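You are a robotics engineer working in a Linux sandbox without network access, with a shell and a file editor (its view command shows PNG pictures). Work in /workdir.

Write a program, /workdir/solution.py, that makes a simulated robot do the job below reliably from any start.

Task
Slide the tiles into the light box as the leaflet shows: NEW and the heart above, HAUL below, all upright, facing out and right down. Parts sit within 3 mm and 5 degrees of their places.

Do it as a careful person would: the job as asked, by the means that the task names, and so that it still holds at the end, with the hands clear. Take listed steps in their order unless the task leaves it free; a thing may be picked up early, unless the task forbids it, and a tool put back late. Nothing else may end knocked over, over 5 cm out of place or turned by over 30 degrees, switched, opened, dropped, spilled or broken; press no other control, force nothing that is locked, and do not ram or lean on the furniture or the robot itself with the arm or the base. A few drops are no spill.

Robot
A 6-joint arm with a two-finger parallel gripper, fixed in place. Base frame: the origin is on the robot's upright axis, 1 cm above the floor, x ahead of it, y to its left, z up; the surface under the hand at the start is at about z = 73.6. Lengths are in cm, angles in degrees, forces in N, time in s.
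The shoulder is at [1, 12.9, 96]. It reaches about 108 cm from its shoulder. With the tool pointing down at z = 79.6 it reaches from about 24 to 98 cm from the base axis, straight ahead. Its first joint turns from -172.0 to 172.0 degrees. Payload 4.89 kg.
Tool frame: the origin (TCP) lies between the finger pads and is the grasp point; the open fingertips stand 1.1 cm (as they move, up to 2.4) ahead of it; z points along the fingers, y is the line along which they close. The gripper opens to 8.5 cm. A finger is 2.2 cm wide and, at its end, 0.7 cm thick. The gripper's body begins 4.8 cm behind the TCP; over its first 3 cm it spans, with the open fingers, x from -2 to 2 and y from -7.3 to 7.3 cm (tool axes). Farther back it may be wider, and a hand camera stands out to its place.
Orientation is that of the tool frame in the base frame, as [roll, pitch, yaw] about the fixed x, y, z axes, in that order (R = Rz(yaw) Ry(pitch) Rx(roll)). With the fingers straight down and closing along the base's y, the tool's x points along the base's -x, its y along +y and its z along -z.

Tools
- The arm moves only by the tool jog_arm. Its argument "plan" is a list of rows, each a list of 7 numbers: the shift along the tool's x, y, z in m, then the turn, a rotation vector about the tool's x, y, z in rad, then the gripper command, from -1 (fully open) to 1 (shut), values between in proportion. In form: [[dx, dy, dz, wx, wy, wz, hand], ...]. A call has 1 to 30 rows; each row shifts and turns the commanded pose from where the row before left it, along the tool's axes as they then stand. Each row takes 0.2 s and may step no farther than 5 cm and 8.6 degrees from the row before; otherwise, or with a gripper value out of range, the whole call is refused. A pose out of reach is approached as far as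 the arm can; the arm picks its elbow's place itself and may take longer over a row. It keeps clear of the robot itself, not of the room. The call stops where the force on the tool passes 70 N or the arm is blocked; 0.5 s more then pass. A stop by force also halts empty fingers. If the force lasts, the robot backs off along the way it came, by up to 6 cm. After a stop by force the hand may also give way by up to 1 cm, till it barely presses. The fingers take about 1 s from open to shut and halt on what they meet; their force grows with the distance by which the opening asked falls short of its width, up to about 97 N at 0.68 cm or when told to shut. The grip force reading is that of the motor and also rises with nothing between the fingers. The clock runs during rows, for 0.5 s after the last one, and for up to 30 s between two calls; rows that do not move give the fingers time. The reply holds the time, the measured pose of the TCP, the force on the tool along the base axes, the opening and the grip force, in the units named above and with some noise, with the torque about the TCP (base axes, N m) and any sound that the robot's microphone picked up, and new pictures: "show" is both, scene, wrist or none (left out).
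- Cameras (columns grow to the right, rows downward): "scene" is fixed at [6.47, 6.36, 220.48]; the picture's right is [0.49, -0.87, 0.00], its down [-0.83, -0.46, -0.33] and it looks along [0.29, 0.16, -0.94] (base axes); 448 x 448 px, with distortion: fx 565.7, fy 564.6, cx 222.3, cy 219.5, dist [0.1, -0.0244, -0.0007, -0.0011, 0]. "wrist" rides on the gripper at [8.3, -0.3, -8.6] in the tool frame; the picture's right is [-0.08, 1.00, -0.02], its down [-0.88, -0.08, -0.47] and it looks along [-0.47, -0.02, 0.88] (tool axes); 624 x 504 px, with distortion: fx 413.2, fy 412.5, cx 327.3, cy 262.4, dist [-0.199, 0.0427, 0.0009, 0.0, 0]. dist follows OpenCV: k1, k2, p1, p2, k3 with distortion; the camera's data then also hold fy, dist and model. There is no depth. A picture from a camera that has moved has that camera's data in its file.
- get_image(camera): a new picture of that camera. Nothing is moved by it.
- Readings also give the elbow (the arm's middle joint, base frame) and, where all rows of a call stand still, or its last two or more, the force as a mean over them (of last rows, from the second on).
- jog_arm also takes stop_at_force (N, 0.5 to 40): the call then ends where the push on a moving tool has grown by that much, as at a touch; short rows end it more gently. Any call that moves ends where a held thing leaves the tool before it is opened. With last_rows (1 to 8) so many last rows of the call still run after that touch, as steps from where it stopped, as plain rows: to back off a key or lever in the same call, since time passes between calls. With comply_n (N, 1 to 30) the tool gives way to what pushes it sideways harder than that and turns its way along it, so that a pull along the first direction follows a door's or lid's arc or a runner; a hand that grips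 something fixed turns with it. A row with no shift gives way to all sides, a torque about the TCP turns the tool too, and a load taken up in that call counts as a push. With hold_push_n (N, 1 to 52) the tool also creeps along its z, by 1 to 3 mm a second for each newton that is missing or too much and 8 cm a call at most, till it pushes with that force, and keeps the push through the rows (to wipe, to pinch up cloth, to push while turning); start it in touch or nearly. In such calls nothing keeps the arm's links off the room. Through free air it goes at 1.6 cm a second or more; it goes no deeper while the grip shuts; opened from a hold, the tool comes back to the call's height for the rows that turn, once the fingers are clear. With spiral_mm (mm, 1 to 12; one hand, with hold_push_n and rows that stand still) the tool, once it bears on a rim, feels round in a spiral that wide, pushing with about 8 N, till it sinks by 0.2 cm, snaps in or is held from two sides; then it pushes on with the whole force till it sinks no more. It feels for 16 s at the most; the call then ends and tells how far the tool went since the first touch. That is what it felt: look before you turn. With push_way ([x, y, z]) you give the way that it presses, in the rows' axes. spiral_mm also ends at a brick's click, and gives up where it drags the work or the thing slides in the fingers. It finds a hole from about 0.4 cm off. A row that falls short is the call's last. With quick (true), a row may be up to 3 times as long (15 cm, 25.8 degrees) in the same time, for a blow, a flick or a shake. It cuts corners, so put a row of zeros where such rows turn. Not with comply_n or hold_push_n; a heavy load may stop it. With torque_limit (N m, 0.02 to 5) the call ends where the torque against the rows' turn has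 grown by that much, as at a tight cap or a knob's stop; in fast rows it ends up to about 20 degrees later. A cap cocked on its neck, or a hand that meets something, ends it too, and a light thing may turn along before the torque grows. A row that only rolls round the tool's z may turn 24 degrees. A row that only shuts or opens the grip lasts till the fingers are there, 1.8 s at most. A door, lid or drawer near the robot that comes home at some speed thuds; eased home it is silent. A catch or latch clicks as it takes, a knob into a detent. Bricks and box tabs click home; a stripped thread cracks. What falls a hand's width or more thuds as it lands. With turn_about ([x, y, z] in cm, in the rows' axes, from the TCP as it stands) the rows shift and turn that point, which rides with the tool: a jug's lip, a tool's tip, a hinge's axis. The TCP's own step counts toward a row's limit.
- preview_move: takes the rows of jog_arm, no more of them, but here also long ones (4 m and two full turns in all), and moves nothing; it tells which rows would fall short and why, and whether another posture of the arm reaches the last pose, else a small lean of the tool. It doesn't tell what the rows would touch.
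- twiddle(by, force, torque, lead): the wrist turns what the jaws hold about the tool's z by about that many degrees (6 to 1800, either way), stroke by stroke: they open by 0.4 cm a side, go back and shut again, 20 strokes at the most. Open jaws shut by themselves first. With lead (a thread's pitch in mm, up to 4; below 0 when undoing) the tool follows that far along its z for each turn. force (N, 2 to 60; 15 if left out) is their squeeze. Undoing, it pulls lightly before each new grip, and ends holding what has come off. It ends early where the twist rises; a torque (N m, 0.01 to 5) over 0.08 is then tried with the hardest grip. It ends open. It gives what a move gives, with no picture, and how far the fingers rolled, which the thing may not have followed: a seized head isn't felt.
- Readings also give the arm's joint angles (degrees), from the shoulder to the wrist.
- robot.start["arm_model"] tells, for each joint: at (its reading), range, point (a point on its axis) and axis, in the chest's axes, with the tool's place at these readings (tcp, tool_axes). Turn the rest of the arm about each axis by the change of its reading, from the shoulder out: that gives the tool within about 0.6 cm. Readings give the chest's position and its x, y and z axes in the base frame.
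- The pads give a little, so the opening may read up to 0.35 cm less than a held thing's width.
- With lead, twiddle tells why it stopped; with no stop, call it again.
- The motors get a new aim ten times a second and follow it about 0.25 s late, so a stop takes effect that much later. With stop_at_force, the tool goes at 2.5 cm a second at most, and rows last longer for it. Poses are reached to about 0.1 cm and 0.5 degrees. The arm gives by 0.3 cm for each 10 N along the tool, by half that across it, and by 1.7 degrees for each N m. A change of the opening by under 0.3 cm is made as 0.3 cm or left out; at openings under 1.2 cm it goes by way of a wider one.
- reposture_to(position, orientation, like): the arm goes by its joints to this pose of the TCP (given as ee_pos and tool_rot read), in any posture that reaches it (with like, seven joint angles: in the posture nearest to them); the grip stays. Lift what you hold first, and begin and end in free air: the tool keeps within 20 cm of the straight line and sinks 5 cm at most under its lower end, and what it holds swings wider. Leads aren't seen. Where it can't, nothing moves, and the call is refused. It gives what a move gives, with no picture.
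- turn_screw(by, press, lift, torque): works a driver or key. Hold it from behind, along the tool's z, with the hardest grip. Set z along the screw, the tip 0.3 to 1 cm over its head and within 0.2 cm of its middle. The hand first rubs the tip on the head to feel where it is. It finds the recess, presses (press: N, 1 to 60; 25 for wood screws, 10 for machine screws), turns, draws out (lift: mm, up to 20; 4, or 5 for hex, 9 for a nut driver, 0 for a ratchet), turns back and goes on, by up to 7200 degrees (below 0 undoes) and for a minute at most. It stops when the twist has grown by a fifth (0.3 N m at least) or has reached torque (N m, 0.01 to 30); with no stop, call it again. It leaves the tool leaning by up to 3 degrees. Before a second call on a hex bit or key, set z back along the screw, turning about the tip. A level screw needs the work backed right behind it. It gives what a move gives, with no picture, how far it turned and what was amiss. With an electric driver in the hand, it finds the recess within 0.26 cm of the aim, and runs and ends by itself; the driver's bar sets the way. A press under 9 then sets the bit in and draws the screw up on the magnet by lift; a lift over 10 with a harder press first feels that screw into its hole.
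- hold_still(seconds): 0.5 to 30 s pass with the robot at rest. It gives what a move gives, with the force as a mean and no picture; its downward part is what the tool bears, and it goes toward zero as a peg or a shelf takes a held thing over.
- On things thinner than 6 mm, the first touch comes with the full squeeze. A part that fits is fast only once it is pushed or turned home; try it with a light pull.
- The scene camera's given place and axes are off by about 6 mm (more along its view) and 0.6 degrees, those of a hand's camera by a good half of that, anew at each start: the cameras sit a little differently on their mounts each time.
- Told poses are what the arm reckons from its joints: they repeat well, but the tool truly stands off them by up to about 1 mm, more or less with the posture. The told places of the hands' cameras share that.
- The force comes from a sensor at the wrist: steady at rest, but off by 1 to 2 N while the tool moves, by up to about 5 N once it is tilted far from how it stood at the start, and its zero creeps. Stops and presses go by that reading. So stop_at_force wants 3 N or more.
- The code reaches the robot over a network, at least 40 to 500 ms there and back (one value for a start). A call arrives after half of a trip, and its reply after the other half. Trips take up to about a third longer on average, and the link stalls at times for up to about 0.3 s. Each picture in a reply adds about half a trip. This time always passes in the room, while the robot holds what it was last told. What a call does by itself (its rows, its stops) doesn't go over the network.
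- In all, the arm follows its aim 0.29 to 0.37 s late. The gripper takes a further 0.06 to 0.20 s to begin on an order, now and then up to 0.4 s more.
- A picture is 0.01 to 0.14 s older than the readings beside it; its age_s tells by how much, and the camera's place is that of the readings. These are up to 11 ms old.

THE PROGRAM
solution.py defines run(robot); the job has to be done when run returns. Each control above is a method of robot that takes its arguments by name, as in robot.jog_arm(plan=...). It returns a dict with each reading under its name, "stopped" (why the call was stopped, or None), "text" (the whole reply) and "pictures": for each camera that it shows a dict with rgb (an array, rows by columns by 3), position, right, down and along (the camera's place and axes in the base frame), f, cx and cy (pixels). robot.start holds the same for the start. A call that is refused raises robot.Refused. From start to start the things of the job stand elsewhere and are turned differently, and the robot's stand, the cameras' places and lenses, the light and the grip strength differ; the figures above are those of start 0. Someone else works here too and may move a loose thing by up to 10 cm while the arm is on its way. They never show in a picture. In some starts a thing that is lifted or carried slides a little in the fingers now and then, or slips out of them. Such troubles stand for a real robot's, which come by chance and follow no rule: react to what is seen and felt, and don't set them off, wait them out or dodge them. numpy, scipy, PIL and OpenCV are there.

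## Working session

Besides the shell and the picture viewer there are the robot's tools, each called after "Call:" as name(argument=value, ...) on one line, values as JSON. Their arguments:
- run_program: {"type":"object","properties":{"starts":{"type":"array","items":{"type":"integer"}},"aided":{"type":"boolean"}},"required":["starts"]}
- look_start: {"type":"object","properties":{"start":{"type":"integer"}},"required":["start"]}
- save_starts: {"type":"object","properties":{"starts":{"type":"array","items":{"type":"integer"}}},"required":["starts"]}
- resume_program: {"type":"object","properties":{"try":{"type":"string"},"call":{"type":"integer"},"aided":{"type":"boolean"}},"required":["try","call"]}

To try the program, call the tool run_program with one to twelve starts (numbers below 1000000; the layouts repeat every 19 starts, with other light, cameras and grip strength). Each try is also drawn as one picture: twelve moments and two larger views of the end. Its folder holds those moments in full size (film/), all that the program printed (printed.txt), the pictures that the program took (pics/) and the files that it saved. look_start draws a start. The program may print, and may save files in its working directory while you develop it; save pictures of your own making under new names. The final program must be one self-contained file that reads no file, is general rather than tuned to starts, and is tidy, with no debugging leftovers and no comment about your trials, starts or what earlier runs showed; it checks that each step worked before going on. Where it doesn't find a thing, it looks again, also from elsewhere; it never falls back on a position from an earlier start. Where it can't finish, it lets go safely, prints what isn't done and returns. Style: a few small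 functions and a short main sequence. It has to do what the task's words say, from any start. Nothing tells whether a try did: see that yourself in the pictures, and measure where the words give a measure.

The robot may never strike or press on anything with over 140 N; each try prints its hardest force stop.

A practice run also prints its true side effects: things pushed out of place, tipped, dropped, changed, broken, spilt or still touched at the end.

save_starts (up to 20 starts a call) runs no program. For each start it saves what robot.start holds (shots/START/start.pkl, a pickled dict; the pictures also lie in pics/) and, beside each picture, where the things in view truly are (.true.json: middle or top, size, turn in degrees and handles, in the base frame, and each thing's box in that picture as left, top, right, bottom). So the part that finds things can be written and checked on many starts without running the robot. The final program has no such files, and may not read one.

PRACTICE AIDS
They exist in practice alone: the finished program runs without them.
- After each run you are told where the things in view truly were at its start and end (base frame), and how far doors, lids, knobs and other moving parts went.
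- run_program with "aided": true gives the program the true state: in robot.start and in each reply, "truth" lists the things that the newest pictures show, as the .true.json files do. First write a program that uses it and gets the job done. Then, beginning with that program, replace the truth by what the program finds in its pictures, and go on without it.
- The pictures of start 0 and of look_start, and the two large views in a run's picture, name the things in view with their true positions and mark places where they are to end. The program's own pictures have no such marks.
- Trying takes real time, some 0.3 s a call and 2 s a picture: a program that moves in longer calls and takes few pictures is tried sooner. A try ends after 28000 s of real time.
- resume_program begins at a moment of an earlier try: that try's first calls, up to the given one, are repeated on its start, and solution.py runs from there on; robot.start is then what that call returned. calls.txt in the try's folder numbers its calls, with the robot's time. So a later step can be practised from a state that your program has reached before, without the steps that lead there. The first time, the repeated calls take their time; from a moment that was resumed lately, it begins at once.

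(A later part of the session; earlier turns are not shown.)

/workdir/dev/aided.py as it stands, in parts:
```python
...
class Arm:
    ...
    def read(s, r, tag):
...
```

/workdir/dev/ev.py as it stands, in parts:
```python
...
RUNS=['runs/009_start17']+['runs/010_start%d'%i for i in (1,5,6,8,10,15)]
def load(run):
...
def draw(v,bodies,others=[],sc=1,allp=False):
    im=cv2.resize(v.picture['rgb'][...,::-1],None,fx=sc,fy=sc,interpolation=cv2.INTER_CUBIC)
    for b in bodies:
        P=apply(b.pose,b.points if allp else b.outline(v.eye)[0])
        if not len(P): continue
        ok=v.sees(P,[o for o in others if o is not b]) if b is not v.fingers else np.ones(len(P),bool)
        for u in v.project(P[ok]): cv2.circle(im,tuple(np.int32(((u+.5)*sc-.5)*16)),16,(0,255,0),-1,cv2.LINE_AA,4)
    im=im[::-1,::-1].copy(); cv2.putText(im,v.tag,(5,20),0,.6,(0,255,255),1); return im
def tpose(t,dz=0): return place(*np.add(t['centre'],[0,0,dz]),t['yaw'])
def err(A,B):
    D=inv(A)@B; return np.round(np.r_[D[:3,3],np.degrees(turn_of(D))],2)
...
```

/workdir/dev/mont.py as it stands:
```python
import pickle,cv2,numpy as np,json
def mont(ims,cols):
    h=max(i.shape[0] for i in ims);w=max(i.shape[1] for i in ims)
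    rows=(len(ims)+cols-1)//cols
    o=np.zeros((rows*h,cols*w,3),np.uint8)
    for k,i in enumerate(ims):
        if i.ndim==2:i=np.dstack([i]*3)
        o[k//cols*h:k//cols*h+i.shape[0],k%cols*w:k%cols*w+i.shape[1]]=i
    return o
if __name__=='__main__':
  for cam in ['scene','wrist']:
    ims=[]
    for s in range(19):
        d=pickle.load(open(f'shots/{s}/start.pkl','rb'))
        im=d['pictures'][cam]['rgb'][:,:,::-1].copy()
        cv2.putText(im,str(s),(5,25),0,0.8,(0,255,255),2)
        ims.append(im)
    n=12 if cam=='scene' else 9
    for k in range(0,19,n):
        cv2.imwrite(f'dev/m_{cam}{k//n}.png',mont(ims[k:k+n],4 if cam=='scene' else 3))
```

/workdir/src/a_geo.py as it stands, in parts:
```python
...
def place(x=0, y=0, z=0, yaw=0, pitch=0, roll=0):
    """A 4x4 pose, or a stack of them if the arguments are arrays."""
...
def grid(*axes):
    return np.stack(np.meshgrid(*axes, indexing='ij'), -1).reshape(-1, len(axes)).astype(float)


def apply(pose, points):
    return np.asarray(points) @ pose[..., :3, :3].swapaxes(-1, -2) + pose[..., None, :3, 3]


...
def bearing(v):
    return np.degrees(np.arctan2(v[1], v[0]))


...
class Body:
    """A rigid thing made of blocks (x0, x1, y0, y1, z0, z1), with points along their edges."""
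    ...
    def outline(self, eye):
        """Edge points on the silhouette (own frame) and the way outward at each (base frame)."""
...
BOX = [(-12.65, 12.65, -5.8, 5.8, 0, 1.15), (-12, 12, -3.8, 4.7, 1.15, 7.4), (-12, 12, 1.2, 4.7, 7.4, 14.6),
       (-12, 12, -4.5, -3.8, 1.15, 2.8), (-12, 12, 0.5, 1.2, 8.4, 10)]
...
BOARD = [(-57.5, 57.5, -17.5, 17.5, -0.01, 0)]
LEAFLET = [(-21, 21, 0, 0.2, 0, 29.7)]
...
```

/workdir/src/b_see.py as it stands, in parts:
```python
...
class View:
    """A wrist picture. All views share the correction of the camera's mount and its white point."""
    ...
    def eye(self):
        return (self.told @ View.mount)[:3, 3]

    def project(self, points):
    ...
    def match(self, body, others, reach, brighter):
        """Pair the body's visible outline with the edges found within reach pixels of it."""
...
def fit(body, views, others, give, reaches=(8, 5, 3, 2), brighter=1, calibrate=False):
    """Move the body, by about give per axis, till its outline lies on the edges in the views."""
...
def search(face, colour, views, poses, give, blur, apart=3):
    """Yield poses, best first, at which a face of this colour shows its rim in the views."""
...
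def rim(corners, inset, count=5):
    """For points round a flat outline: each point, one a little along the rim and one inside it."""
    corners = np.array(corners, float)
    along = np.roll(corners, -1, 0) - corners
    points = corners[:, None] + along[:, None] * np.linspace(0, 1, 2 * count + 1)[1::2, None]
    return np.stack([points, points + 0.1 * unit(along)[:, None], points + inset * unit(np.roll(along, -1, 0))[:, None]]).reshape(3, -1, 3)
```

View /workdir/dev/a.png

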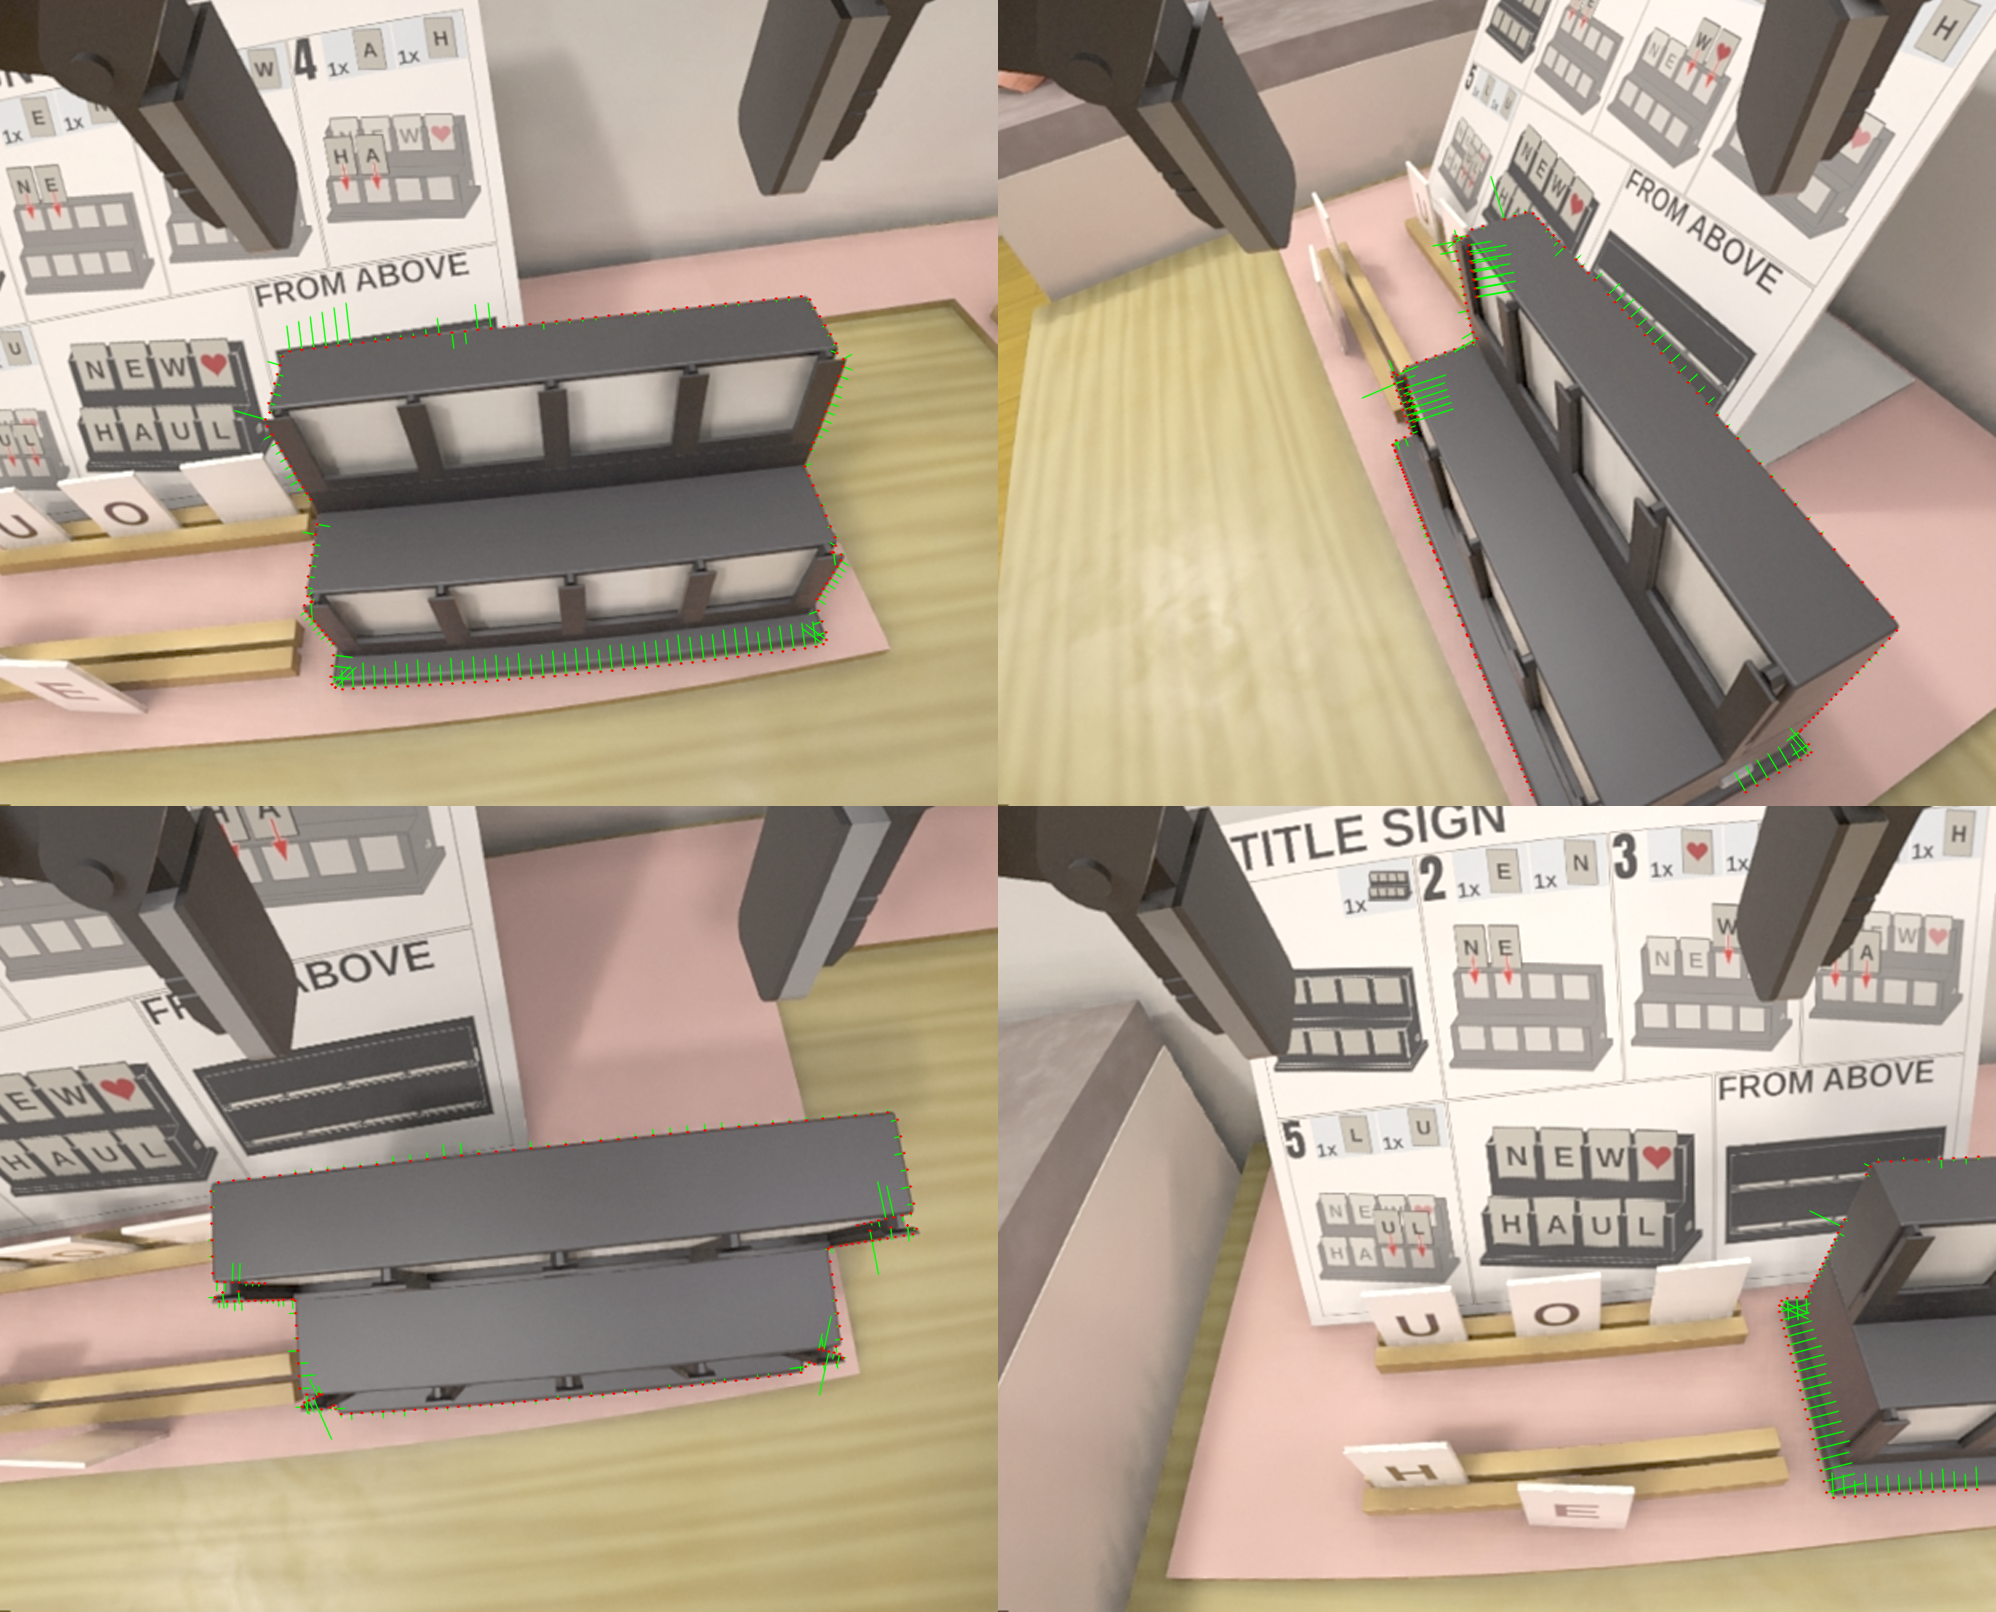

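```bash
cd /workdir && python3 - <<'EOF'
import re
s=open('src/a_geo.py').read()
a=s.index('BOX = ['); b=s.index('BOARD =')
s=s[:a]+'''BOX = [(-12.62, 12.62, -5.77, 5.77, 0.25, 1.15), (-11.97, 11.97, -3.8, 4.68, 1.15, 7.38), (-11.97, 11.97, 1.2, 4.68, 7.38, 14.58),
       (-12, 12, -4.5, -3.8, 1.15, 2.8), (-12, 12, 0.5, 1.2, 8.8, 10)]
BOX += [(x - 0.6, x + 0.6, y, y + 0.7, z, z + 4.5) for x in np.arange(-2, 3) * 5.7 for y, z in ((-4.5, 2.8), (0.5, 10))]
'''+s[b:]
open('src/a_geo.py','w').write(s)
EOF
python3 dev/e2.py 2>&1 | sed 's/np.float64//g' | grep cal
cat > dev/e4.py <<'EOF'
from ev import *
import collections
cal=pickle.load(open('/workdir/dev/cal.pkl','rb'))
E=collections.defaultdict(list)
for run in RUNS:
    vs=load(run); View.mount,p=cal[run]; box=Body(BOX,p)
    for v in [v for v in vs if v.tag in('box','front','arc','back')]:
        l,uv,n,o=v.match(box,[],3,-1)
        if not len(l): continue
        L,O=box.outline(v.eye)
        for a,u,nn in zip(l,uv,n):
            i=np.argmin(norm(box.points-a,axis=1)); out=O[np.argmin(norm(L-a,axis=1))]; P=apply(p,[a])[0]
            d=((u-v.project(P))@nn)/((v.project(P+.1*out)-v.project(P))@nn)*.1
            E[tuple('*' if k else float(round(x,2)) for x,k in zip(a,box.along[i]))].append((d,*(out@p[:3,:3])))
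for k,e in sorted(E.items(),key=lambda k:-len(k[1])):
    e=np.array(e)
    if len(e)>60: print(k,len(e),np.round(np.percentile(e[:,0],[25,50,75]),3),e[:,1:].mean(0))
EOF
python3 dev/e4.py
```

```text
  cal [-0.01 -0.05  0.03 -0.33  0.57  0.48] mount [ 0.27 -0.13 -0.06  0.04  0.22 -0.41] [(78, (0.86)), (174, (0.87)), (170, (0.96)), (73, (1.0)), (176, (0.85)), (146, (0.88)), (116, (0.98)), (151, (0.96)), (170, (0.94)), (121, (0.96)), (74, (0.86)), (108, (0.95)), (107, (0.6)), (6, (0.17)), (9, (1.0))] 4.1
  cal [ 0.17  0.03 -0.05 -0.21 -0.31 -0.06] mount [ 0.05 -0.17 -0.48 -0.24  0.26  0.14] [(109, (0.96)), (109, (0.94)), (69, (0.87)), (163, (0.91)), (142, (0.84)), (197, (0.85)), (151, (0.97)), (203, (0.95)), (84, (0.94)), (27, (0.81)), (75, (0.37))] 3.6
  cal [-0.07 -0.05 -0.03 -0.24  0.01 -0.18] mount [ 0.01  0.09  0.3  -0.34 -0.27  0.24] [(30, (0.47)), (101, (0.83)), (170, (0.77)), (147, (0.82)), (68, (0.99)), (171, (0.79)), (152, (0.86)), (151, (0.91)), (194, (0.89)), (77, (0.44)), (8, (0.75)), (62, (0.11))] 3.4
  cal [ 0.06 -0.03 -0.06 -0.11 -0.    0.33] mount [ 0.36 -0.05  0.95 -0.11  0.01  0.18] [(163, (0.91)), (163, (0.94)), (166, (0.87)), (170, (0.84)), (98, (0.98)), (171, (0.85)), (188, (0.89)), (152, (0.97)), (150, (0.87)), (69, (0.75)), (32, (0.84)), (86, (0.16))] 3.7
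  cal [-0.02 -0.02 -0.09 -0.2   0.02 -0.16] mount [-0.22  0.1  -0.22 -0.46  0.29 -0.09] [(56, (0.66)), (91, (0.8)), (127, (0.84)), (51, (0.73)), (138, (0.86)), (151, (0.97)), (175, (0.92)), (65, (0.71))] 3.1
  cal [-0.03 -0.03 -0.03 -0.14  0.06 -0.19] mount [-0.11 -0.56  0.25 -0.4  -0.05 -0.22] [(202, (0.92)), (206, (0.96)), (171, (0.87)), (173, (0.86)), (72, (0.94)), (171, (0.64)), (181, (0.88)), (151, (0.93)), (177, (0.89)), (64, (0.59)), (10, (0.9)), (60, (0.38))] 3.4
  cal [ 0.05  0.08 -0.1  -0.24  0.41 -0.47] mount [ 0.29 -0.07  0.76  0.03 -0.07  0.03] [(51, (1.0)), (114, (0.96)), (151, (0.79)), (68, (0.6)), (175, (0.91)), (152, (0.96)), (144, (0.91)), (50, (0.96)), (6, (1.0)), (17, (0.94))] 3.1
('*', 4.68, 14.58) 1818 [-0.02  0.    0.01] [-0.    0.8   0.55]
('*', -5.77, 0.25) 1554 [-0.05 -0.02  0.  ] [ 0.   -0.93 -0.31]
('*', -5.77, 1.15) 918 [0.   0.02 0.02] [-0.   -0.99  0.09]
(-11.97, 4.68, '*') 416 [0.01 0.03 0.05] [-0.86  0.39  0.  ]
(-12.62, '*', 0.25) 408 [-0.09 -0.06 -0.02] [-0.93  0.   -0.31]
(-12.0, 0.5, '*') 358 [0.01 0.03 0.06] [-0.51 -0.7  -0.  ]
(12.0, 0.5, '*') 340 [0.   0.03 0.04] [ 0.53 -0.71 -0.  ]
(-11.97, '*', 7.38) 295 [-0.02 -0.    0.02] [-0.85 -0.    0.47]
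(11.97, '*', 7.38) 276 [-0.03  0.    0.03] [ 0.85 -0.    0.48]
(11.97, 4.68, '*') 262 [0.   0.02 0.03] [0.9  0.34 0.  ]
(-12.0, -4.5, '*') 233 [-0.02  0.02  0.04] [-0.46 -0.8   0.  ]
(12.62, '*', 0.25) 228 [-0.09 -0.06 -0.03] [ 0.92  0.   -0.3 ]
(12.0, -4.5, '*') 209 [-0.02  0.02  0.03] [ 0.5  -0.77  0.  ]
(-12.62, '*', 1.15) 205 [-0.09 -0.06 -0.03] [-0.94 -0.    0.21]
(11.97, '*', 14.58) 198 [-0.04 -0.    0.02] [ 0.79 -0.    0.56]
(-11.97, '*', 14.58) 196 [-0.02 -0.    0.02] [-0.79 -0.    0.54]
('*', 5.77, 0.25) 157 [-0.19 -0.1  -0.05] [-0.    0.95 -0.26]
(12.62, '*', 1.15) 107 [-0.11 -0.07 -0.03] [ 0.91 -0.    0.35]
('*', 5.77, 1.15) 80 [-0.11 -0.08 -0.06] [0.   0.88 0.45]
(-12.0, '*', 14.5) 72 [-0.1  -0.03  0.02] [-0.79 -0.    0.52]
(-12.62, -5.77, '*') 66 [-0.12 -0.09 -0.05] [-0.59 -0.65  0.  ]
('*', 0.5, 8.8) 61 [0.03 0.08 0.2 ] [ 0.   -0.94 -0.25]
```

```bash
cd /workdir && sed -i 's/BOX = \[(-12.62, 12.62, -5.77, 5.77, 0.25, 1.15)/BOX = [(-12.55, 12.55, -5.78, 5.7, 0.3, 1.15)/' src/a_geo.py && python3 dev/e2.py >/dev/null && cat > dev/e5.py <<'EOF'
from ev import *
cal=pickle.load(open('/workdir/dev/cal.pkl','rb'))
for run in RUNS:
    vs=load(run); m0,p=cal[run]; box=Body(BOX,p); View.mount=m0
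    use=[v for v in vs if v.tag in('box','front','arc','back')]+[v for v in vs if v.tag in('above','mouth')][:8]
    K=dict(use[0].picture); tr=tpose(use[5].T['light box'],-7.3)
    print(run)
    for n in (0,2,3,5):
        def f(x):
            box.pose=p@place(*x[:6]); View.mount=m0@place(*x[6:12]); y=np.r_[x[12:],np.zeros(5)]
            for v in use: v.picture.update(cx=K['cx']+y[0],cy=K['cy']+y[1],f=K['f']+y[2],fy=K['fy']+y[2]+y[4],dist=K['dist']+[y[3]/100,0,0,0,0])
            return np.concatenate([((v.project(apply(box.pose,l))-uv)*nn).sum(1) for v,(l,uv,nn,_) in zip(use,M)])
        x=np.zeros(12+n)
        for r in (5,3,3):
            M=[v.match(box,[],r,-1) for v in use]; x=least_squares(f,x,loss='cauchy',f_scale=.7).x; e=f(x)
        print('  ',n,round(np.median(abs(e)),3),round(np.mean(abs(e)>1),3),err(tr,box.pose),err(np.eye(4),View.mount),x[12:])
EOF
python3 dev/e5.py
```

```text
runs/009_start17
   0 0.492 0.14 [-0.03 -0.04 -0.   -0.28  0.66  0.61] [ 0.3  -0.16 -0.03 -0.01  0.19 -0.38] []
   2 0.487 0.146 [-0.03 -0.04  0.   -0.28  0.66  0.61] [ 0.29 -0.18 -0.03  0.2   0.19 -0.39] [-0.13 -1.93]
   3 0.291 0.113 [-0.03 -0.04  0.01 -0.24  0.75  0.58] [ 0.29 -0.2   0.18  0.12  0.16 -0.36] [-0.33 -1.53 -2.72]
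   5 0.285 0.115 [-0.03 -0.04  0.01 -0.24  0.76  0.58] [ 0.29 -0.21  0.18  0.15  0.14 -0.37] [-0.47 -1.9  -2.56 -0.07 -0.52]
runs/010_start1
   0 0.258 0.101 [ 0.11  0.07 -0.01 -0.11 -0.13 -0.05] [ 0.05 -0.17 -0.51 -0.33  0.28  0.15] []
   2 0.257 0.107 [ 0.11  0.07 -0.01 -0.11 -0.14 -0.05] [ 0.05 -0.16 -0.52 -0.4   0.29  0.14] [0.09 0.55]
   3 0.253 0.103 [ 0.12  0.06 -0.01 -0.09 -0.14 -0.04] [ 0.04 -0.18 -0.37 -0.45  0.33  0.15] [ 0.19  0.71 -1.94]
   5 0.257 0.101 [ 0.11  0.07 -0.01 -0.07 -0.13 -0.04] [ 0.05 -0.18 -0.42 -0.6   0.3   0.14] [ 0.11  1.71 -0.96 -0.25  0.16]
runs/010_start5
   0 0.264 0.111 [-0.06 -0.05 -0.03 -0.26  0.08 -0.13] [ 0.03  0.12  0.3  -0.3  -0.31  0.3 ] []
   2 0.26 0.105 [-0.07 -0.05 -0.03 -0.24  0.08 -0.14] [ 0.04  0.12  0.3  -0.22 -0.06  0.32] [ 2.09 -0.53]
   3 0.268 0.108 [-0.07 -0.05 -0.03 -0.23  0.08 -0.14] [ 0.04  0.1   0.36 -0.25 -0.08  0.32] [ 1.94 -0.63 -0.81]
   5 0.268 0.111 [-0.08 -0.05 -0.04 -0.23  0.12 -0.12] [ 0.03  0.1   0.36 -0.22 -0.01  0.33] [ 2.34 -0.96 -0.28 -0.11 -0.87]
runs/010_start6
   0 0.253 0.08 [ 0.05 -0.01 -0.04 -0.13  0.07  0.38] [ 0.28 -0.02  0.93 -0.11  0.14  0.21] []
   2 0.252 0.087 [ 0.05 -0.01 -0.05 -0.14  0.07  0.38] [ 0.28 -0.02  0.92 -0.19  0.21  0.21] [0.52 0.61]
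   3 0.253 0.078 [ 0.05 -0.02 -0.04 -0.09  0.06  0.38] [ 0.27 -0.04  1.09 -0.09  0.18  0.21] [ 0.17 -0.29 -2.04]
   5 0.252 0.075 [ 0.05 -0.01 -0.05 -0.07  0.06  0.37] [ 0.27 -0.04  1.08 -0.19  0.21  0.22] [ 0.36  0.41 -1.32 -0.23 -0.63]
runs/010_start8
   0 0.249 0.069 [-0.03  0.   -0.08 -0.19  0.06 -0.13] [-0.22  0.13 -0.24 -0.46  0.3  -0.12] []
   2 0.252 0.065 [-0.03  0.   -0.09 -0.19  0.07 -0.12] [-0.22  0.11 -0.22 -0.11  0.06 -0.15] [-1.91 -2.89]
   3 0.25 0.05 [-0.02 -0.   -0.08 -0.18  0.06 -0.12] [-0.22  0.08 -0.07 -0.17 -0.02 -0.16] [-2.4  -2.9  -2.37]
   5 0.249 0.051 [-0.02 -0.   -0.08 -0.16  0.06 -0.11] [-0.22  0.07 -0.08 -0.32 -0.12 -0.17] [-3.22 -1.77 -1.88 -0.35 -0.21]
runs/010_start10
   0 0.252 0.07 [-0.05 -0.01 -0.01 -0.24  0.05 -0.2 ] [-0.1  -0.49  0.23 -0.35 -0.05 -0.21] []
   2 0.252 0.066 [-0.05 -0.01 -0.01 -0.22  0.04 -0.2 ] [-0.09 -0.49  0.23 -0.12 -0.08 -0.21] [-0.14 -1.95]
   3 0.253 0.055 [-0.05 -0.01 -0.   -0.18  0.01 -0.2 ] [-0.1  -0.5   0.38  0.07 -0.09 -0.2 ] [-0.3  -3.43 -1.97]
   5 0.252 0.061 [-0.05 -0.   -0.01 -0.16  0.01 -0.2 ] [-0.1  -0.5   0.38  0.04 -0.05 -0.2 ] [ 0.01 -3.16 -1.33 -0.26 -0.25]
runs/010_start15
   0 0.259 0.106 [ 0.02  0.13 -0.05 -0.14  0.44 -0.39] [ 0.33 -0.04  0.71 -0.03 -0.09 -0.04] []
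   2 0.259 0.108 [ 0.02  0.13 -0.05 -0.13  0.44 -0.39] [ 0.33 -0.04  0.71  0.02 -0.17 -0.04] [-0.61 -0.4 ]
   3 0.254 0.08 [ 0.02  0.13 -0.04 -0.1   0.43 -0.39] [ 0.34 -0.1   0.9  -0.   -0.14 -0.03] [-0.24 -1.06 -3.06]
   5 0.252 0.106 [ 0.02  0.13 -0.05 -0.06  0.43 -0.39] [ 0.34 -0.1   0.89 -0.09 -0.17 -0.03] [-0.49 -0.32 -2.34 -0.28  0.16]
```

```bash
cd /workdir && sed -i 's/BOX = \[(-12.55, 12.55, -5.78, 5.7, 0.3, 1.15)/BOX = [(-12.55, 12.55, -5.82, 5.7, 0.3, 1.15)/' src/a_geo.py && python3 dev/e2.py >/dev/null && cat > dev/e6.py <<'EOF'
from ev import *
import json
cal=pickle.load(open('/workdir/dev/cal.pkl','rb'))
BOARD_RIM = rim([(-57.5, -17.5, 0), (57.5, -17.5, 0), (57.5, 17.5, 0), (-57.5, 17.5, 0)], 2.5, 12)
LEAF_RIM = rim([(-21, 0, 0), (21, 0, 0), (21, 0, 29.7), (-21, 0, 29.7)], 0.8, 12)
ims=[];out={}
for run in RUNS:
    vs=load(run); arc=[v for v in vs if v.tag=='arc']; t0=time.time()
    T={t['name']:t for t in json.load(open('/workdir/shots/%s/pics/000_scene.true.json'%run.split('start')[1]))['things']}; T.update(vs[-1].T)
    poses=place(*grid(np.arange(45,85,2),np.arange(15,60,2),[75.5],np.arange(-75,-14,4)).T)
    S=search(BOARD_RIM,'pink',arc,poses,(1.5,1.5,1,2,0,0),9,8); c=[next(S) for i in range(3)]
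    b=max(c,key=lambda c:c[1])[0]; board=Body(BOARD,b)
    print(run,len(poses),[round(float(s),2) for p,s in c],b[:3,3],bearing(b[:,0]).round(1),round(time.time()-t0,1))
    View.mount=cal[run][0]; box=Body(BOX,cal[run][1])
    o=fit(board,arc,[box],(1,1,1,1,0,0),(10,6,4),0); b=board.pose; print('   fit',b[:3,3],bearing(b[:,0]).round(1),'z true',arc[-1].T['heart tile']['foot_top_z'][0],T.get('pink backdrop board',{}).get('centre'))
    poses=b@place(*grid(np.arange(-45,45,1.5),np.arange(-15,12,1.5),[0],np.arange(-20,21,5),[0],[-27]).T)
    S=search(LEAF_RIM,'white',arc,poses,(1,1,1,3,1,2),6,5); c=[next(S) for i in range(4)]
    l=max(c,key=lambda c:c[1])[0]; leaf=Body(LEAFLET,l)
    print('   leaf',len(poses),[round(float(s),2) for p,s in c],err(b,l),round(time.time()-t0,1),apply(l,[[0,0,14.85]]),T.get('title sign leaflet',{}).get('centre'))
    out[run]=(b,l)
    ims+= [draw(v,[board,leaf]) for v in (arc[1],arc[3])]
pickle.dump(out,open('/workdir/dev/room.pkl','wb'))
cv2.imwrite('/workdir/dev/a.png',mont(ims[:9],3))
EOF
python3 dev/e6.py
```

```text
runs/009_start17 7360 [0.13, 0.13, 0.06] [63.82 52.07 75.55] -42.6 0.8
   fit [63.67 53.41 74.36] -41.9 z true 74.5 [63.8, 53.4, 74.7]
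   leaf 9720 [0.21, 0.21, 0.09, 0.07] [-29.87  -2.84   0.38 -30.49  -1.03  -1.1 ] 2.4 [[44.43 76.97 87.53]] [46.2, 78.8, 87.7]
runs/010_start1 7360 [0.11, 0.11, 0.05] [67.03 23.15 75.41] -50.9 0.8
   fit [66.23 24.55 74.8 ] -50.6 z true 74.9 [66.1, 24.6, 75.1]
   leaf 9720 [0.17, 0.1, 0.11, 0.15] [-30.18  -0.95   0.19 -26.5    0.32   0.04] 2.3 [[51.53 51.42 88.28]] [52.7, 52.4, 88.2]
runs/010_start5 7360 [0.13, 0.13, 0.13] [61.29 43.9  75.47] -41.2 0.8
   fit [61.57 44.89 74.98] -41.6 z true 75.1 [61.6, 44.9, 75.4]
   leaf 9720 [0.17, 0.1, 0.16, 0.08] [-30.19  -2.99   1.02 -32.58  -0.65  -2.31] 2.3 [[42.33 68.68 88.51]] [44.1, 70.3, 88.4]
runs/010_start6 7360 [0.14, 0.08, 0.07] [65.38 37.98 77.57] -45.2 0.8
   fit [66.44 38.63 76.78] -45.5 z true 76.0 [66.6, 40.0, 76.3]
   leaf 9720 [0.14, 0.14, 0.08, 0.09] [-32.11   1.44  -1.37 -23.42   2.77   0.12] 2.3 [[49.67 66.19 89.03]] [50.7, 66.5, 89.3]
runs/010_start8 7360 [0.13, 0.08, 0.06] [48.78 45.84 75.52] -41.5 0.7
   fit [48.97 47.   75.13] -41.4 z true 75.3 [48.9, 47.0, 75.5]
   leaf 9720 [0.14, 0.11, 0.14, 0.09] [-30.71  -1.23   0.42 -29.29   0.47  -1.63] 2.1 [[30.08 71.68 88.5 ]] [31.2, 72.3, 88.5]
runs/010_start10 7360 [0.13, 0.09, 0.06] [67.55 45.54 75.58] -43.7 0.7
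   fit [67.48 47.13 74.81] -43.4 z true 74.8 [67.5, 47.2, 75.0]
   leaf 9720 [0.1, 0.09, 0.06, 0.1] [-28.37  -0.75   1.42 -32.92  -2.15   7.82] 2.1 [[51.05 72.64 88.69]] [50.7, 73.1, 88.1]
runs/010_start15 7360 [0.13, 0.13, 0.12] [59.79 41.43 77.41] -39.3 0.7
   fit [60.   42.23 76.28] -39.1 z true 76.4 [59.9, 42.3, 76.6]
   leaf 9720 [0.17, 0.09, 0.15, 0.16] [-30.35   0.08   2.62 -26.34  -0.83  -1.25] 2.1 [[40.53 66.61 92.2 ]] [41.1, 66.8, 89.7]
```

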